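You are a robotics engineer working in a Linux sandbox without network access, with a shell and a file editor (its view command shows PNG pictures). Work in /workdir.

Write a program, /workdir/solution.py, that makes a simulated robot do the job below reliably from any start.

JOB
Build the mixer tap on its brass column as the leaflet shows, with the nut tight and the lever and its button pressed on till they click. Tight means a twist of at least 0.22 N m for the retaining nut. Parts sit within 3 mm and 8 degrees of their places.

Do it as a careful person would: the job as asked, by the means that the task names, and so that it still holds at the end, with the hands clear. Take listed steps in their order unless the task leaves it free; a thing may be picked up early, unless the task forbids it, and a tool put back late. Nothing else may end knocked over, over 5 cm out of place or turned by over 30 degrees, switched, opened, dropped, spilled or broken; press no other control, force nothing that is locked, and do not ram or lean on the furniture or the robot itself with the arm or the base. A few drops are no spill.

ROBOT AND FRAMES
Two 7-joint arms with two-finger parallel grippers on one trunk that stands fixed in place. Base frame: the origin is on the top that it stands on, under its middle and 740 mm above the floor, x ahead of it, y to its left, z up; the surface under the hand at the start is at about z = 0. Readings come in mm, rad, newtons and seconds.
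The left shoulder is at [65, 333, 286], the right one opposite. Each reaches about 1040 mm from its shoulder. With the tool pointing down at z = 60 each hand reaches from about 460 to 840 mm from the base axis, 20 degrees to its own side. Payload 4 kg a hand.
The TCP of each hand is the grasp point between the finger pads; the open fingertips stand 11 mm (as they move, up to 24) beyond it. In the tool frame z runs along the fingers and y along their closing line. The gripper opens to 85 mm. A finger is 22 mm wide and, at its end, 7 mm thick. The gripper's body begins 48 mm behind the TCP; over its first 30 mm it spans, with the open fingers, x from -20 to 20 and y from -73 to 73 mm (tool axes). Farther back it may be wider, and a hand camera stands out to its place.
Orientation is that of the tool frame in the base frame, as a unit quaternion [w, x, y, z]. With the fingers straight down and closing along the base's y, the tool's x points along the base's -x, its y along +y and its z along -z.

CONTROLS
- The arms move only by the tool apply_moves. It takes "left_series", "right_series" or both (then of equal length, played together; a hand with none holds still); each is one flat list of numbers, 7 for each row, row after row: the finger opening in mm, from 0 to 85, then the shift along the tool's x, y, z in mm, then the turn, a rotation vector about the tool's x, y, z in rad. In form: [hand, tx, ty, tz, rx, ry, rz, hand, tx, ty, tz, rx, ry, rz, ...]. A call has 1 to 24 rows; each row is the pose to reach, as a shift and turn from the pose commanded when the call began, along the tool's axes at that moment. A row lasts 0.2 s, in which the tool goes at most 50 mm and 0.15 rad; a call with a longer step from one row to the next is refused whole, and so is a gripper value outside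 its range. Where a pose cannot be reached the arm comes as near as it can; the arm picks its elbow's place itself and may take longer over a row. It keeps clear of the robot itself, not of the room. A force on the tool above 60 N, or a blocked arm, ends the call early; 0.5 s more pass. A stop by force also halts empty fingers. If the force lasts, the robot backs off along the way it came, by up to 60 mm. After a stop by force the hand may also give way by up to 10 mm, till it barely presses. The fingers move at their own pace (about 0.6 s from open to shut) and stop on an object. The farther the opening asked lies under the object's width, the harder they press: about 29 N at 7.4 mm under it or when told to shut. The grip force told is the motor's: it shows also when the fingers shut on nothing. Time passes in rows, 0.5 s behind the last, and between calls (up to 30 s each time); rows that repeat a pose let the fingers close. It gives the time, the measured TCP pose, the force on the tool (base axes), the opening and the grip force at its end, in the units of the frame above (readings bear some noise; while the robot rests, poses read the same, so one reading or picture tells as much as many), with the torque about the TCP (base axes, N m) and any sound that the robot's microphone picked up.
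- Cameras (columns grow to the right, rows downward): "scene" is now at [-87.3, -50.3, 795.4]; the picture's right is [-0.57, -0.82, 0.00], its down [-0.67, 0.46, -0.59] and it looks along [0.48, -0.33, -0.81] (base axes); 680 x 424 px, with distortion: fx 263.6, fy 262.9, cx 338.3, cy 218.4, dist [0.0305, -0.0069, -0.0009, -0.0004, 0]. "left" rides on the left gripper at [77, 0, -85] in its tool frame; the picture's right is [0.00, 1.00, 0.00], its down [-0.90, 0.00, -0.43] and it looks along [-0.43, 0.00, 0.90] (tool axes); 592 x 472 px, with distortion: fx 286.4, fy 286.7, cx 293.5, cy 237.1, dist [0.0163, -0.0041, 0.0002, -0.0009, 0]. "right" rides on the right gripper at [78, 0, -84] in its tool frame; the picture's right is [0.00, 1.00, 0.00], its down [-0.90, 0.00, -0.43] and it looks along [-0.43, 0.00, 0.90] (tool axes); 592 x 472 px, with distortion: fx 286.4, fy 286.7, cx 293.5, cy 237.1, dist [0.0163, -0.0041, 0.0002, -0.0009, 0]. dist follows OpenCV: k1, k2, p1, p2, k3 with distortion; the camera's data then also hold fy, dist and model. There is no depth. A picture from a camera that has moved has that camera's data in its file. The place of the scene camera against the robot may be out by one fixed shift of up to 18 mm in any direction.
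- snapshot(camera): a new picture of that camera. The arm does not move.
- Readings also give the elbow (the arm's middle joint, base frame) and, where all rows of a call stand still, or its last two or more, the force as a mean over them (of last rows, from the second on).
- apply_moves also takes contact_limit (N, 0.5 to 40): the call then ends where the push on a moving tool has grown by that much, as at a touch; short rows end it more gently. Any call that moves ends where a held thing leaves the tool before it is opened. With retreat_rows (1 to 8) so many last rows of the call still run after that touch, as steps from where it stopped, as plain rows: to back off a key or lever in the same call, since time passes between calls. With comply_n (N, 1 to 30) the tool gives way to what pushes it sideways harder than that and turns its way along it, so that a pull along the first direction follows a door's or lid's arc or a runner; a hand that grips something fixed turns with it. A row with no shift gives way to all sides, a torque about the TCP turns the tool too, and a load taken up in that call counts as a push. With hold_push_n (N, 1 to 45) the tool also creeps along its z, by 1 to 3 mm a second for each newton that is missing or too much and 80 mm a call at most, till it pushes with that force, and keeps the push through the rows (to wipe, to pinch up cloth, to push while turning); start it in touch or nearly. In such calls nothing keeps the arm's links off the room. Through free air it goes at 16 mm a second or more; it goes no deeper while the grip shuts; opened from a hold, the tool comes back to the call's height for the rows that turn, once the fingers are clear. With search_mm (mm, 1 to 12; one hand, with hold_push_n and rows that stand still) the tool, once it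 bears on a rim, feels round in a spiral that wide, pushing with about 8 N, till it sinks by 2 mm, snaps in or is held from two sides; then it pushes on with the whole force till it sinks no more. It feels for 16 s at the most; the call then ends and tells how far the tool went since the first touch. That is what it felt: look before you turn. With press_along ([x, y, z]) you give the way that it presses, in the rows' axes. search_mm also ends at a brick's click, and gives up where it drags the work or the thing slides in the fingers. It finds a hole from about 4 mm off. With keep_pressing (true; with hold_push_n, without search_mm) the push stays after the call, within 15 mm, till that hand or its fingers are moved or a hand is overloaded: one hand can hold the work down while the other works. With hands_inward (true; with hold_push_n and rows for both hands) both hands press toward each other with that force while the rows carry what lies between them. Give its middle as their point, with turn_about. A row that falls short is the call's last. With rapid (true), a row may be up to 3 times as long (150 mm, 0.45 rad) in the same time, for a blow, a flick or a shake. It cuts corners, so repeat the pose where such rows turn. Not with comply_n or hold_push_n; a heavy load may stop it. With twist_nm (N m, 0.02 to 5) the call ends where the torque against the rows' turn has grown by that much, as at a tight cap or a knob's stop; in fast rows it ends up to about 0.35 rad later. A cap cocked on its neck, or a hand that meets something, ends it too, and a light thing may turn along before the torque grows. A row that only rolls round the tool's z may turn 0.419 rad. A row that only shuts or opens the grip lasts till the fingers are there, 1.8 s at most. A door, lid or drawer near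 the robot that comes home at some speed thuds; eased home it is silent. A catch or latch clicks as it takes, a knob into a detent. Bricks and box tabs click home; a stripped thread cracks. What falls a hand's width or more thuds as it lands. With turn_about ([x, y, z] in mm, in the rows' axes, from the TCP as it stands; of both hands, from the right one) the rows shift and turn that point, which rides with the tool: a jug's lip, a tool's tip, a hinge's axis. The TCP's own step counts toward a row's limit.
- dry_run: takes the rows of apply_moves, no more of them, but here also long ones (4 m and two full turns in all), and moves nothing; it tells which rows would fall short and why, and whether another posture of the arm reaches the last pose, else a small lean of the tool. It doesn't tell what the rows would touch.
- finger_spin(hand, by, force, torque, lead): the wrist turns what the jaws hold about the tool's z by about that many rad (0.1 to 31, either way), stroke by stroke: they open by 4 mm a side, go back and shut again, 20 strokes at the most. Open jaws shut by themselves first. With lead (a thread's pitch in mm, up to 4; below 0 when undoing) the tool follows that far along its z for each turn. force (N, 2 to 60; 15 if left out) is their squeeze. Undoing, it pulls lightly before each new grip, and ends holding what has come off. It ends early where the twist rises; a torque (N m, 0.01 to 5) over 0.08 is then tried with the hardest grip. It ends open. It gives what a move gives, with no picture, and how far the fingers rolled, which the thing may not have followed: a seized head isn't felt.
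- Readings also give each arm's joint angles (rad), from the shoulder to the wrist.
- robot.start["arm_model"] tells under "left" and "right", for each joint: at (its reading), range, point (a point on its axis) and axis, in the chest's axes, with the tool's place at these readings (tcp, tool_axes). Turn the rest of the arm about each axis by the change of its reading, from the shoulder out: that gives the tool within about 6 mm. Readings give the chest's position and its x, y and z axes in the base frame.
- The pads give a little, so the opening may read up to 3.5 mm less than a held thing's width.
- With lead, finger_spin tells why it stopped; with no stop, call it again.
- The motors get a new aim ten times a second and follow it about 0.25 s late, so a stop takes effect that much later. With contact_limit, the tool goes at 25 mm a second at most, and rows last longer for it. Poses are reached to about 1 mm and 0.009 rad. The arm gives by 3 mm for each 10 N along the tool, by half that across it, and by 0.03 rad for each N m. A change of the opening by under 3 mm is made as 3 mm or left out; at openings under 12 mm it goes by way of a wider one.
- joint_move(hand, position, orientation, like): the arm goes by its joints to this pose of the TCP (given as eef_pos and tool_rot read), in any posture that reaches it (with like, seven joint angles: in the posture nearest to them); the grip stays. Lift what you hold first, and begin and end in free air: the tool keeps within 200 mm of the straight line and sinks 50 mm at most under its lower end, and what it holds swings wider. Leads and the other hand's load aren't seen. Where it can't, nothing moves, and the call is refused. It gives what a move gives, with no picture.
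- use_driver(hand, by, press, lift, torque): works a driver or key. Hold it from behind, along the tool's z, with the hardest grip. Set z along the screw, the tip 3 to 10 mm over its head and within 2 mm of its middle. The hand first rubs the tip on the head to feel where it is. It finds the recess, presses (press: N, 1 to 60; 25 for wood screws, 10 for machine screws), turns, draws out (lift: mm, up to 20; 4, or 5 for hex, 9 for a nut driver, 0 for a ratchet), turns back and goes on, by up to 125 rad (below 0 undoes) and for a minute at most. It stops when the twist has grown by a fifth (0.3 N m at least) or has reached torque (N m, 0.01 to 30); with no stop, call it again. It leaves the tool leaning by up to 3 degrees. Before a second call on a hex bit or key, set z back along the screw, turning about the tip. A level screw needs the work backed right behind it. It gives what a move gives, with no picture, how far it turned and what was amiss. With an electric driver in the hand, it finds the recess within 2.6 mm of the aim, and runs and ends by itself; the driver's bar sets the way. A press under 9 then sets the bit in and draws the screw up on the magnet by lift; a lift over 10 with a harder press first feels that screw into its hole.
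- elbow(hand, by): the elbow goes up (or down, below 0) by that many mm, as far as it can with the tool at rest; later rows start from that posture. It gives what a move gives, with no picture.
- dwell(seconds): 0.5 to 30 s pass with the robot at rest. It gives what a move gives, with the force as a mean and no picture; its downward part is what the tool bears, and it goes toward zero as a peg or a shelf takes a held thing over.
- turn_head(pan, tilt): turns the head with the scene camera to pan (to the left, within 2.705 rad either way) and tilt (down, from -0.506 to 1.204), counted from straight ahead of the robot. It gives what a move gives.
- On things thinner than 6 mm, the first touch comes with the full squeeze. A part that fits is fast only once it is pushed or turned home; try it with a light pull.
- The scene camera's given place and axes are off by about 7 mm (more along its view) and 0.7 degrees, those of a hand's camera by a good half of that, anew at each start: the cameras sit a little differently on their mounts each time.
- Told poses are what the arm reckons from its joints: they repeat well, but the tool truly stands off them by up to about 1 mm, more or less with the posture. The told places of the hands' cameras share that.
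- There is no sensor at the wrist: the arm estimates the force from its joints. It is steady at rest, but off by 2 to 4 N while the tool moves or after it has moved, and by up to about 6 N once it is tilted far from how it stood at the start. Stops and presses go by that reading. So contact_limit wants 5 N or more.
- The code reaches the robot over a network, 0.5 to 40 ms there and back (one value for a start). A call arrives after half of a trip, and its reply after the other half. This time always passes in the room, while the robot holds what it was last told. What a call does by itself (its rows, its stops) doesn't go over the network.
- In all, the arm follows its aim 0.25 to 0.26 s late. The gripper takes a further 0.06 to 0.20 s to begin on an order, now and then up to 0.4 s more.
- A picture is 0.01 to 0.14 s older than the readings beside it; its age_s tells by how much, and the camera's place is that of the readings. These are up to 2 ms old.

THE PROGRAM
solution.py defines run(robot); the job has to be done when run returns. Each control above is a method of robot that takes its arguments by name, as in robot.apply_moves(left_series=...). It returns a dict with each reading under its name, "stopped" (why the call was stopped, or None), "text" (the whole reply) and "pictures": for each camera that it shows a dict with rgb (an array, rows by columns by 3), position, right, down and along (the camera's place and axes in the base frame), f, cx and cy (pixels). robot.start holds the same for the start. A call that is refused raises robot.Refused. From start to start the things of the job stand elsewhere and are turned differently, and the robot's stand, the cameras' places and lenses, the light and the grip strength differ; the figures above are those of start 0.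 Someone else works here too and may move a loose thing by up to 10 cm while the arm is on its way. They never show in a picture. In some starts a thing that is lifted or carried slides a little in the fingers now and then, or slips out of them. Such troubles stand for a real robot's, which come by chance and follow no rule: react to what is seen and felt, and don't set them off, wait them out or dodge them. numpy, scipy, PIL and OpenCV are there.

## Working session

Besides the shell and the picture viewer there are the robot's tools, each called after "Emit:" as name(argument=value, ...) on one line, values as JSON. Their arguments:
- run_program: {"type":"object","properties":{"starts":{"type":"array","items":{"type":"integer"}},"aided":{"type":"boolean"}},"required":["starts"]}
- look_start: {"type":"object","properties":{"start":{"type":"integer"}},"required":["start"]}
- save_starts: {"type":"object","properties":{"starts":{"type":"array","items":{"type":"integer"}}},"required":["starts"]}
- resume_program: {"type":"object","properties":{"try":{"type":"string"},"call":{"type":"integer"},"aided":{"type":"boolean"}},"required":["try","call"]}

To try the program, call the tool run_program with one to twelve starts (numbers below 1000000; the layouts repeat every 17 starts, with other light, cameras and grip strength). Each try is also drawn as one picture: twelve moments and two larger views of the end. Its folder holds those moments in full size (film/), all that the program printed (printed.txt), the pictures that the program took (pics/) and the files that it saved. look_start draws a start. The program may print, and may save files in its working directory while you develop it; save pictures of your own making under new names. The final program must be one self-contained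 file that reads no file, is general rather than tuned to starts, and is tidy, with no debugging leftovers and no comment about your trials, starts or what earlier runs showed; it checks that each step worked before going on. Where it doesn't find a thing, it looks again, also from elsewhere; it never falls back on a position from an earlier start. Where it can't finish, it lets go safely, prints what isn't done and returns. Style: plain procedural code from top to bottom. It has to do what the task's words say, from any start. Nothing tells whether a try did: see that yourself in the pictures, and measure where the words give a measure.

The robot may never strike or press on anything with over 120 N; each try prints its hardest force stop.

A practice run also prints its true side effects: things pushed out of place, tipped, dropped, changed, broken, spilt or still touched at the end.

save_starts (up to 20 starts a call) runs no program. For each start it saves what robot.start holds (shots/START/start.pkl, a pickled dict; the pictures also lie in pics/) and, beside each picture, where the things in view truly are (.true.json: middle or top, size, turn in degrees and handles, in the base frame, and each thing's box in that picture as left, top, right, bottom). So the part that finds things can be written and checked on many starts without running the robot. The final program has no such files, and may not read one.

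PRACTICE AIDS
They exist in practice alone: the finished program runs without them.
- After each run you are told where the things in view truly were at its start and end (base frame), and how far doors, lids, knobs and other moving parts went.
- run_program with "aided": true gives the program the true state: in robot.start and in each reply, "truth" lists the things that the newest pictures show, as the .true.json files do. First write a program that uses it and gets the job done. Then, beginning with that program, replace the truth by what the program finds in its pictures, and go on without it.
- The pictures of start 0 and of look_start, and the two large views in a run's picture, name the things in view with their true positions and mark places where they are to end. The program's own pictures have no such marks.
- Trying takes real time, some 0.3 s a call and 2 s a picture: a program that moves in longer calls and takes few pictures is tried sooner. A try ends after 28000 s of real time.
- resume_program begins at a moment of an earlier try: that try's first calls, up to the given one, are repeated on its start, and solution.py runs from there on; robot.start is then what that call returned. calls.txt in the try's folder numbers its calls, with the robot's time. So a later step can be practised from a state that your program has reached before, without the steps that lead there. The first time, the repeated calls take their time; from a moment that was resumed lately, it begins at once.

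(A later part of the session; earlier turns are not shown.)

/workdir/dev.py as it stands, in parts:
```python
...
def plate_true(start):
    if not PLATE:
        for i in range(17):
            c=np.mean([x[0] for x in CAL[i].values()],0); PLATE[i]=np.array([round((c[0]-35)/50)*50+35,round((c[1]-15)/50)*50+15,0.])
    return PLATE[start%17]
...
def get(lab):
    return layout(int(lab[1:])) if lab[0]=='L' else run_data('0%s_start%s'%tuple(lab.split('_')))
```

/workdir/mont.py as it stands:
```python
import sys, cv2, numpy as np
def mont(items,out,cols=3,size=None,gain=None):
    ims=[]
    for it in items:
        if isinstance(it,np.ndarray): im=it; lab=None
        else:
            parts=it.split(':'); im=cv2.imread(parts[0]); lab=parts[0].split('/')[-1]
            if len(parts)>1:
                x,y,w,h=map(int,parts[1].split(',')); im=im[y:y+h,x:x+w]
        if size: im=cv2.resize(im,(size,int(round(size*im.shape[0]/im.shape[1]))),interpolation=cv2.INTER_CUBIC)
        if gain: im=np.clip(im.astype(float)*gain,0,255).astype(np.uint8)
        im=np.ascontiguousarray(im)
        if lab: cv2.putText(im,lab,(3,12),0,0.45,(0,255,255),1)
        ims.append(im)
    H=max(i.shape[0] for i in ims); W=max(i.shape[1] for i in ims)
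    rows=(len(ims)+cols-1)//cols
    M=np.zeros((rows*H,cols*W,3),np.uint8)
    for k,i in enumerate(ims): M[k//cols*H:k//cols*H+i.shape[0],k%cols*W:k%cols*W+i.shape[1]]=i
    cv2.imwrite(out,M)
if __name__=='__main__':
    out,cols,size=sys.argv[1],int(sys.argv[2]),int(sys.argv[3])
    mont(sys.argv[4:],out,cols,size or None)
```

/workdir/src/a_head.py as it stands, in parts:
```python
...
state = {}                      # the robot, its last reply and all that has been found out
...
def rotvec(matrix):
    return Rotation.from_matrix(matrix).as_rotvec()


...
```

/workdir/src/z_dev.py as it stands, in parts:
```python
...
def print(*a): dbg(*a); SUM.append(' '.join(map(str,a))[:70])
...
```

```bash
cd /workdir && python3 - <<'E'
exec(open('dev.py').read())
for lab in '25_100 25_101 25_103 25_107 25_108 25_109 25_110 25_111 24_5 24_12'.split():
    d=get(lab); s=int(lab.split('_')[1])
    for h in state['column']:
        V=[v for v in d['log'][3:] if v['camera']==h and not v['tag'].endswith('down')]
        M=np.vstack([np.hstack([v['told'][1],np.eye(3)]) for v in V]); b=np.concatenate([v['told'][0]-v['tool'][0] for v in V])
        x=np.linalg.lstsq(M,b,rcond=None)[0]; r=(M@x-b).reshape(-1,3)
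        Rr=np.array([rotvec(V[0]['told'][1].T@V[0]['tool'][1]@v['tool'][1].T@v['told'][1]) for v in V])
        print(lab,h,len(V),'e',x[3:],'res',r.std(0),np.abs(r).max().round(1),'rot sd',Rr.std(0)*1e3,'col err',(state['column'][h]-plate_true(s))[:2],'->',(state['column'][h]-plate_true(s)-x[3:])[:2])
print(V[5]['told'],V[5]['tool'])
E
cat start0/pics/000_left.json; grep -m3 -A12 snapshot runs/002_start4/printed.txt | head -30
```

```text
25_100 right 42 e [-0.3  -1.38 -0.86] res [0.13 0.19 0.18] 0.5 rot sd [0.94 0.91 0.85] col err [-1.03 -1.81] -> [-0.74 -0.44]
25_101 left 43 e [-0.47 -0.14  0.26] res [0.22 0.2  0.2 ] 0.9 rot sd [1.18 1.3  0.97] col err [ 0.42 -0.42] -> [ 0.9  -0.28]
25_101 right 73 e [ 0.45 -0.74 -0.71] res [0.16 0.17 0.22] 0.6 rot sd [1.43 0.96 1.01] col err [ 0.36 -0.14] -> [-0.09  0.6 ]
25_103 left 74 e [-0.61 -0.32  0.23] res [0.16 0.2  0.22] 0.6 rot sd [1.26 1.23 1.  ] col err [-0.62 -0.54] -> [-0.01 -0.21]
25_103 right 34 e [ 0.36 -1.29 -0.92] res [0.17 0.17 0.16] 0.4 rot sd [1.12 0.9  0.93] col err [ 1.35 -1.8 ] -> [ 0.99 -0.51]
25_107 right 105 e [ 0.51 -1.25 -0.69] res [0.19 0.18 0.22] 1.0 rot sd [1.1  1.29 1.03] col err [ 0.43 -1.24] -> [-0.09  0.  ]
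25_108 left 20 e [-0.14 -0.55  0.57] res [0.11 0.09 0.14] 0.3 rot sd [0.75 1.16 0.69] col err [-0.26  0.3 ] -> [-0.12  0.85]
25_108 right 23 e [ 0.97 -0.39 -0.95] res [0.18 0.22 0.17] 0.5 rot sd [0.94 0.94 0.96] col err [ 1.41 -0.24] -> [0.44 0.15]
25_109 left 29 e [ 0.27 -0.62  0.46] res [0.16 0.13 0.21] 0.6 rot sd [1.11 1.14 0.66] col err [ 0.43 -0.91] -> [ 0.16 -0.29]
25_109 right 21 e [ 1.16  0.38 -0.67] res [0.13 0.13 0.18] 0.6 rot sd [0.78 0.78 0.61] col err [0.12 0.5 ] -> [-1.04  0.12]
25_110 right 53 e [-0.3   0.99 -0.74] res [0.14 0.14 0.19] 0.4 rot sd [0.95 1.   0.91] col err [0.07 1.03] -> [0.38 0.04]
25_111 right 81 e [ 0.22 -1.34 -0.8 ] res [0.15 0.16 0.18] 0.6 rot sd [1.13 1.02 0.79] col err [ 0.22 -0.73] -> [0.01 0.61]
24_5 right 66 e [-0.56 -1.09 -0.73] res [0.16 0.13 0.17] 0.4 rot sd [1.12 0.98 0.9 ] col err [-0.49 -1.02] -> [0.07 0.07]
24_12 left 26 e [-0.52  0.07  0.1 ] res [0.15 0.14 0.13] 0.4 rot sd [0.96 0.81 0.91] col err [-0.52 -0.79] -> [ 0.   -0.86]
24_12 right 16 e [-0.16 -1.02 -0.54] res [0.16 0.17 0.12] 0.4 rot sd [0.74 0.57 0.54] col err [ 0.38 -2.27] -> [ 0.54 -1.25]
(array([460.7, -36.8, 192.9]), array([[-0.01, -0.63, -0.78],
       [-1.  ,  0.  ,  0.  ],
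       [ 0.  ,  0.78, -0.63]])) (array([355.2, -35.7, 150.3]), array([[ 0.9 , -0.  , -0.43],
       [-0.  , -1.  ,  0.  ],
       [-0.43,  0.  , -0.9 ]]))
{"position": [291.8, -71.8, 469.4], "right": [-0.0015, 1.0, 0.0001], "down": [0.9025, 0.0014, 0.4307], "along": [0.4307, 0.0007, -0.9025], "f": 286.4, "cx": 293.5, "cy": 237.1, "fy": 286.7, "dist": [0.0163, -0.0041, 0.0002, -0.0009, 0], "model": "radial", "age_s": 0.044}
```

```bash
cd /workdir && ls src && wc -l src/* && cat mk.sh
```

```text
a_head.py
b_arm.py
c_move.py
d_cam.py
e_fit.py
f_plate.py
g_parts.py
h_room.py
i_find.py
j_grasp.py
k_handle.py
l_build.py
m_start.py
t1.py
t2.py
t3.py
t3lib.py
t4.py
z_dev.py
    67 src/a_head.py
    61 src/b_arm.py
   122 src/c_move.py
   110 src/d_cam.py
   133 src/e_fit.py
    53 src/f_plate.py
    93 src/g_parts.py
   138 src/h_room.py
   281 src/i_find.py
   108 src/j_grasp.py
   146 src/k_handle.py
   125 src/l_build.py
    68 src/m_start.py
    25 src/t1.py
    88 src/t2.py
    98 src/t3.py
    96 src/t3lib.py
   111 src/t4.py
    70 src/z_dev.py
  1993 total
#!/bin/bash
# usage: mk.sh main [layout]
cd /workdir
cat src/[a-s]_*.py src/$1.py > solution.py
if [ -n "$2" ]; then python3 - <<P
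import pickle,glob
R=sorted(glob.glob('/workdir/runs/00[89]_*/data.pkl'),key=lambda f:int(f.split('start')[1].split('/')[0]))
t=pickle.load(open(R[$2],'rb'))['truth']
s=open('solution.py').read().replace('__TRUE__',repr(t)); open('solution.py','w').write(s)
P
fi
python3 -c "import ast;ast.parse(open('/workdir/solution.py').read())"
```

```bash
cd /workdir && cat src/a_head.py src/b_arm.py src/c_move.py src/d_cam.py
```

```text
"""Builds the mixer tap on its brass column. Lengths are in mm, angles in rad, forces in N."""
from itertools import islice, product

import cv2
import numpy as np
from scipy.optimize import least_squares
from scipy.spatial.transform import Rotation

HANDS = ("left", "right")
UP = np.array([0.0, 0.0, 1.0])
WRIST = 309.5                   # from the wrist's middle to the TCP
UPPER_ARM, FOREARM = 420.8, 314.3

state = {}                      # the robot, its last reply and all that has been found out


class Trouble(Exception):
    """A step did not work out."""


# ---------------------------------------------------------------- geometry

def turn(rotvec):
    return Rotation.from_rotvec(np.asarray(rotvec, float)).as_matrix()


def rotvec(matrix):
    return Rotation.from_matrix(matrix).as_rotvec()


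def unit(vector):
    return np.asarray(vector, float) / np.linalg.norm(vector)


def wrap(angle):
    return (angle + np.pi) % (2 * np.pi) - np.pi


def heading(angle):
    return np.array([np.cos(angle), np.sin(angle), 0.0])


def bearing(vector):
    return float(np.arctan2(vector[1], vector[0]))


def compose(outer, inner):
    """A pose (position and axes) given within another one."""
    return outer[0] + outer[1] @ inner[0], outer[1] @ inner[1]


def inverse(frame):
    return -frame[1].T @ frame[0], frame[1].T


def raised(frame, height):
    return frame[0] + height * UP, frame[1]


def backed(tool, distance):
    return tool[0] - distance * tool[1][:, 2], tool[1]


def down(yaw, lean=0.0):
    """Tool axes with the fingers down and the camera toward yaw; lean tips the wrist toward the camera."""
    return turn(yaw * UP) @ turn([0, lean, 0]) @ np.diag([1.0, -1.0, -1.0])


# ---------------------------------------------------------------- the arms

def pose(hand):
    w, x, y, z = state["reply"][hand + "_tool_rot"]
    return np.array(state["reply"][hand + "_eef_pos"], float), Rotation.from_quat([x, y, z, w]).as_matrix()


def joints(hand):
    return np.array(state["reply"][hand + "_joint angles"], float)


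def shoulder(hand):
    base = state["model"][hand]["point"][0]
    return np.array([base[0], base[1], 0.0]) + state["chest"]


def fingertip(opening):
    """How far the fingertips stand beyond the TCP."""
    return float(np.interp(opening, [0, 25, 45, 65, 85], [24.1, 23.9, 21.7, 17.6, 10.8]))


def forward(hand, angles):
    """Tool position and axes, and the joints' points and axes, for seven joint angles."""
    model = state["model"][hand]
    steps = Rotation.from_rotvec(np.array(model["axis"]) * (angles - model["at"])[:, None]).as_matrix()
    axes, shift, points, directions = np.eye(3), state["chest"], [], []
    for point, axis, step in zip(np.array(model["point"]), np.array(model["axis"]), steps):
        points.append(axes @ point + shift)
        directions.append(axes @ axis)
        axes = axes @ step
        shift = points[-1] - axes @ point
    tool = axes @ np.array(model["tool_axes"]).T
    return axes @ model["tcp"] + shift, tool, np.array(points), np.array(directions)


def posture(hand, position, axes):
    """Joint angles with the elbow straight above the line from shoulder to wrist, or None if out of reach."""
    reach = position - WRIST * axes[:, 2] - shoulder(hand)
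    span = np.linalg.norm(reach)
    if not 252 < span < 715:
        return None
    side = 1 if hand == "right" else -1
    bend = np.arccos((span ** 2 - UPPER_ARM ** 2 - FOREARM ** 2) / (2 * UPPER_ARM * FOREARM))
    raised = np.arccos(reach[2] / span) - np.arcsin(FOREARM * np.sin(bend) / span)
    roll = wrap(bearing(axes[:, 0]) - bearing(reach))
    angles = np.array([side * bearing(reach), raised, 0, bend, 0, np.pi - raised - bend, side * roll])
    free = [0, 1, 3, 4, 5, 6]
    for _ in range(25):
        tcp, tool, points, directions = forward(hand, angles)
        error = np.concatenate([(position - tcp) / 300, rotvec(axes @ tool.T)])
        if np.linalg.norm(error) < 2e-3:
            angles = wrap(angles)
            limits = np.array(state["model"][hand]["range"])
            inside = (angles > limits[:, 0] + 0.03) & (angles < limits[:, 1] - 0.03)
            return angles if inside.all() else None
        slope = np.vstack([np.cross(directions, tcp - points).T / 300, directions.T])[:, free]
        step = np.linalg.solve(slope.T @ slope + 1e-4 * np.eye(6), slope.T @ error)
        angles[free] += step / max(1.0, np.abs(step).max() / 0.5)
    return None


def call(name, **arguments):
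    """Uses one control of the robot and keeps its reply."""
    reply = getattr(state["robot"], name)(**arguments)
    if "t" in reply:
        state["reply"] = reply
    if "snap" in str(reply.get("heard")):
        state["clicks"] += 1
    trace(name, reply) #DBG
    return reply


def series(hand, start, poses, opening):
    position, axes = start
    rows, twist = [], np.zeros(3)
    for row_position, row_axes in poses:
        short = rotvec(axes.T @ row_axes)
        long = short - 2 * np.pi * short / max(np.linalg.norm(short), 1e-9)
        twist = long if np.linalg.norm(long - twist) < np.linalg.norm(short - twist) else short
        rows.append([opening, *(axes.T @ (row_position - position)), *twist])
    return {hand + "_series": [float(number) for row in rows for number in row]}


def follow(hand, poses, opening=None, **options):
    """Plays a list of tool poses, in as many calls as it takes. Returns why it was stopped, or None."""
    if opening is not None:
        state["opening"][hand] = opening
    start = pose(hand)
    for first in range(0, len(poses), 20):
        chunk = poses[first:first + 20]
        reply = call("apply_moves", **series(hand, start, chunk, state["opening"][hand]), **options)
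        if reply["stopped"]:
            return reply["stopped"]
        start = chunk[-1]
    return None


def line(start, end, step=35.0):
    twist = rotvec(start[1].T @ end[1])
    count = int(np.ceil(max(np.linalg.norm(end[0] - start[0]) / step, np.linalg.norm(twist) / 0.13, 1)))
    return [(start[0] + (end[0] - start[0]) * part, start[1] @ turn(twist * part))
            for part in np.arange(1, count + 1) / count]


def move(hand, position, axes=None, opening=None, step=35.0, **options):
    """Moves the tool along a straight line."""
    start = pose(hand)
    end = (np.asarray(position, float), start[1] if axes is None else axes)
    return follow(hand, line(start, end, step), opening, **options)


def settle(hand, position, axes):
    """Asks for a pose until the arm has truly come to it."""
    for _ in range(3):
        here, tool = pose(hand)
        if np.linalg.norm(here - position) < 0.4 and np.linalg.norm(rotvec(axes @ tool.T)) < 0.006:
            return
        stop = follow(hand, line((here, tool), (position, axes), 10) + [(position, axes)])
        if stop:
            raise Trouble("the %s arm was stopped: %s" % (hand, stop))


def set_opening(hand, opening):
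    follow(hand, [pose(hand)] * 3, opening)
    return state["reply"][hand + "_width"]


def reposture(hand, position, axes):
    """Goes to a pose by the joints, ending with the elbow up."""
    x, y, z, w = Rotation.from_matrix(axes).as_quat()
    angles = posture(hand, position, axes)
    if angles is None:
        raise Trouble("the %s arm cannot reach %s" % (hand, np.round(position)))
    try:
        call("joint_move", hand=hand, position=[float(v) for v in position], orientation=[w, x, y, z],
             like=[float(v) for v in angles])
    except state["robot"].Refused as refusal:
        raise Trouble("the %s arm found no way: %s" % (hand, refusal))


def polar(hand, position, axes):
    """A pose as wrist place (from the shoulder), roll against the arm's plane, and the remaining lean."""
    reach = position - WRIST * axes[:, 2] - shoulder(hand)
    lean = np.cross(-UP, axes[:, 2])
    lean = lean * np.arccos(np.clip(-axes[2, 2], -1, 1)) / max(np.linalg.norm(lean), 1e-9)
    yaw = bearing((turn(-lean) @ axes)[:, 0])
    return reach, wrap(yaw - bearing(reach)), turn(-yaw * UP) @ lean


def swing(hand, start, end):
    """Poses from start to end that keep the wrist off the shoulder and the last joint off its stop."""
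    (reach0, roll0, lean0), (reach1, roll1, lean1) = polar(hand, *start), polar(hand, *end)
    if np.linalg.norm(start[0] - pose(hand)[0]) < 400 and abs(roll0) > 2.2:
        told = joints(hand)[6] * (1 if hand == "right" else -1)
        roll0 = told + wrap(roll0 - told) if abs(told) > 1.6 else roll0
    radius0, radius1 = np.hypot(*reach0[:2]), np.hypot(*reach1[:2])
    dense = []
    for part in np.linspace(0, 1, 300):
        azimuth = bearing(reach0) + part * (bearing(reach1) - bearing(reach0))
        chord = reach0 + part * (reach1 - reach0)
        radius = max(chord @ heading(azimuth), min(radius0 + part * (radius1 - radius0), 300))
        yaw = azimuth + roll0 + part * (roll1 - roll0)
        axes = turn(yaw * UP) @ turn(lean0 + part * (lean1 - lean0)) @ down(0)
        dense.append((shoulder(hand) + radius * heading(azimuth) + chord[2] * UP + WRIST * axes[:, 2], axes))
    poses, last = [], dense[0]
    for here in dense[1:-1]:
        if np.linalg.norm(here[0] - last[0]) > 32 or np.linalg.norm(rotvec(last[1].T @ here[1])) > 0.115:
            poses.append(here)
            last = here
    return poses + [end]


def in_reach(hand, poses):
    """Asks the robot whether the arm can follow these poses from where it is."""
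    picks = np.unique(np.linspace(0, len(poses) - 1, 24).round().astype(int))
    try:
        reply = call("dry_run", **series(hand, pose(hand), [poses[i] for i in picks], state["opening"][hand]))
    except state["robot"].Refused as refusal:
        dbg('REFUSED',str(refusal)[:100]) #DBG
        return False
    if "fall short" in reply["text"]: dbg(reply['text'][:200]) #DBG
    return "fall short" not in reply["text"]

# ---------------------------------------------------------------- cameras

CAMERA_PLACE, CAMERA_TILT = np.array([77.0, 0.0, -85.0]), 0.445     # of a hand's camera, in the tool frame


def as_view(camera, picture):
    """A picture with all that is needed to measure in it."""
    view = {"camera": camera, "rgb": np.asarray(picture["rgb"]),
            "told": (np.array(picture["position"], float),
                     np.column_stack([picture["right"], picture["down"], picture["along"]])),
            "lens": np.array([[picture["f"], 0, picture["cx"]], [0, picture["fy"], picture["cy"]], [0, 0, 1.0]]),
            "dist": np.array(picture["dist"], float)}
    if camera in HANDS:
        view["tool"], view["width"] = pose(camera), state["reply"][camera + "_width"]
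    note(view) #DBG
    return view


def look(camera):
    return as_view(camera, call("snapshot", camera=camera)["pictures"][camera])


def camera_pose(view, mount=None):
    """The told place and axes of the camera, corrected by how it sits on its mount."""
    mount = state["mount"][view["camera"]] if mount is None else mount
    position, axes = view["told"]
    return position + axes @ mount[:3], axes @ turn(mount[3:])


def project(view, points, mount=None):
    position, axes = camera_pose(view, mount)
    local = (np.asarray(points, float) - position) @ axes
    depth = np.maximum(local[..., 2], 1e-3)
    x, y = np.clip(local[..., 0] / depth, -2, 2), np.clip(local[..., 1] / depth, -2, 2)
    k1, k2, p1, p2 = view["dist"][:4]
    r2 = x * x + y * y
    gain = 1 + k1 * r2 + k2 * r2 * r2
    u = x * gain + 2 * p1 * x * y + p2 * (r2 + 2 * x * x)
    v = y * gain + 2 * p2 * x * y + p1 * (r2 + 2 * y * y)
    lens = view["lens"]
    return np.stack([lens[0, 0] * u + lens[0, 2], lens[1, 1] * v + lens[1, 2]], axis=-1)


def on_plane(view, pixels, height):
    """Where the rays through these pixels meet a level plane."""
    position, axes = camera_pose(view)
    flat = cv2.undistortPoints(np.array(pixels, float).reshape(-1, 1, 2), view["lens"], view["dist"])[:, 0]
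    rays = np.column_stack([flat, np.ones(len(flat))]) @ axes.T
    return position + rays * ((height - position[2]) / np.minimum(rays[:, 2], -1e-3))[:, None]


def sample(image, pixels):
    """The image's values between its pixels; zero outside it."""
    shape = pixels.shape[:-1]
    flat = pixels.reshape(-1, 2).astype(np.float32)
    padded = np.concatenate([flat, np.zeros((-len(flat) % 512, 2), np.float32)]).reshape(-1, 512, 2)
    values = cv2.remap(image, padded, None, cv2.INTER_LINEAR)
    return values.reshape((-1,) + image.shape[2:])[:len(flat)].reshape(shape + image.shape[2:])


def in_sight(view, points):
    """Which points lie inside the picture and are not behind the hand's own fingers."""
    position, axes = camera_pose(view)
    pixels = project(view, points)
    rows, columns = view["rgb"].shape[:2]
    u, v = pixels[..., 0], pixels[..., 1]
    inside = (u > 2) & (u < columns - 3) & (v > 2) & (v < rows - 3) & ((points - position) @ axes[:, 2] > 20)
    if view["camera"] in HANDS:
        tcp, tool = view["tool"]
        eye, local = (position - tcp) @ tool, (points - tcp) @ tool
        gap, tip = view["width"] / 2, fingertip(view["width"])
        for x in (12, 0, -12):
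            part = (eye[0] - x) / np.maximum(eye[0] - local[..., 0], 1e-3)
            aside, depth = np.abs(eye[1] + part * (local[..., 1] - eye[1])), eye[2] + part * (local[..., 2] - eye[2])
            finger = (aside > gap - 1.5) & (depth < tip + 2) & ((aside < gap + 11) | (depth < tip - 16))
            inside &= ~((part < 1) & (finger | (depth < -30)))
    return inside


def ground(x_range, y_range, pitch, height):
    xs, ys = np.meshgrid(np.arange(*x_range, pitch), np.arange(*y_range, pitch), indexing="ij")
    return np.stack([xs, ys, np.full(xs.shape, float(height))], axis=-1)


def colours(view):
    """Per pixel: brightness, redness and blueness, as logarithms against the green of the bench."""
    if "colours" not in view:
        logs = np.log(cv2.GaussianBlur(view["rgb"].astype(np.float32), (0, 0), 0.7) + 6)
        tint = np.dstack([logs.mean(axis=2), logs[..., 0] - logs[..., 1], logs[..., 2] - logs[..., 1]])
        points = ground((-60, 560), (-1200, 800), 5, 0).reshape(-1, 3)
        seen = sample(cv2.blur(tint, (3, 3)), project(view, points[in_sight(view, points)]))
        seen = seen[(seen[:, 1] + seen[:, 2] < -0.16) & (seen[:, 1] < 0.15) & (seen[:, 2] < 0.05)
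                    & (seen[:, 1] > -0.5) & (seen[:, 2] > -0.6)]
        bench = state.get("bench", {}).get(view["camera"], np.array([4.7, -0.17, -0.23]))
        if len(seen) > 400:
            counts, reds, blues = np.histogram2d(seen[:, 1], seen[:, 2], 65, [[-0.5, 0.15], [-0.6, 0.05]])
            i, j = np.unravel_index(cv2.GaussianBlur(counts, (0, 0), 2).argmax(), counts.shape)
            bench = np.median(seen[np.hypot(seen[:, 1] - reds[i], seen[:, 2] - blues[j]) < 0.06], axis=0)
            state.setdefault("bench", {})[view["camera"]] = bench
        view["bench"], view["colours"] = bench, tint - bench.astype(np.float32)
    return view["colours"]


def peaks(score, spacing, least):
    """Indices of the local maxima above a least value, the best first."""
    tops = cv2.dilate(score, np.ones((2 * spacing + 1,) * 2, np.uint8))
    found = np.argwhere((score >= tops) & (score > least))
    return [tuple(index) for index in found[np.argsort(-score[tuple(found.T)])]]
```

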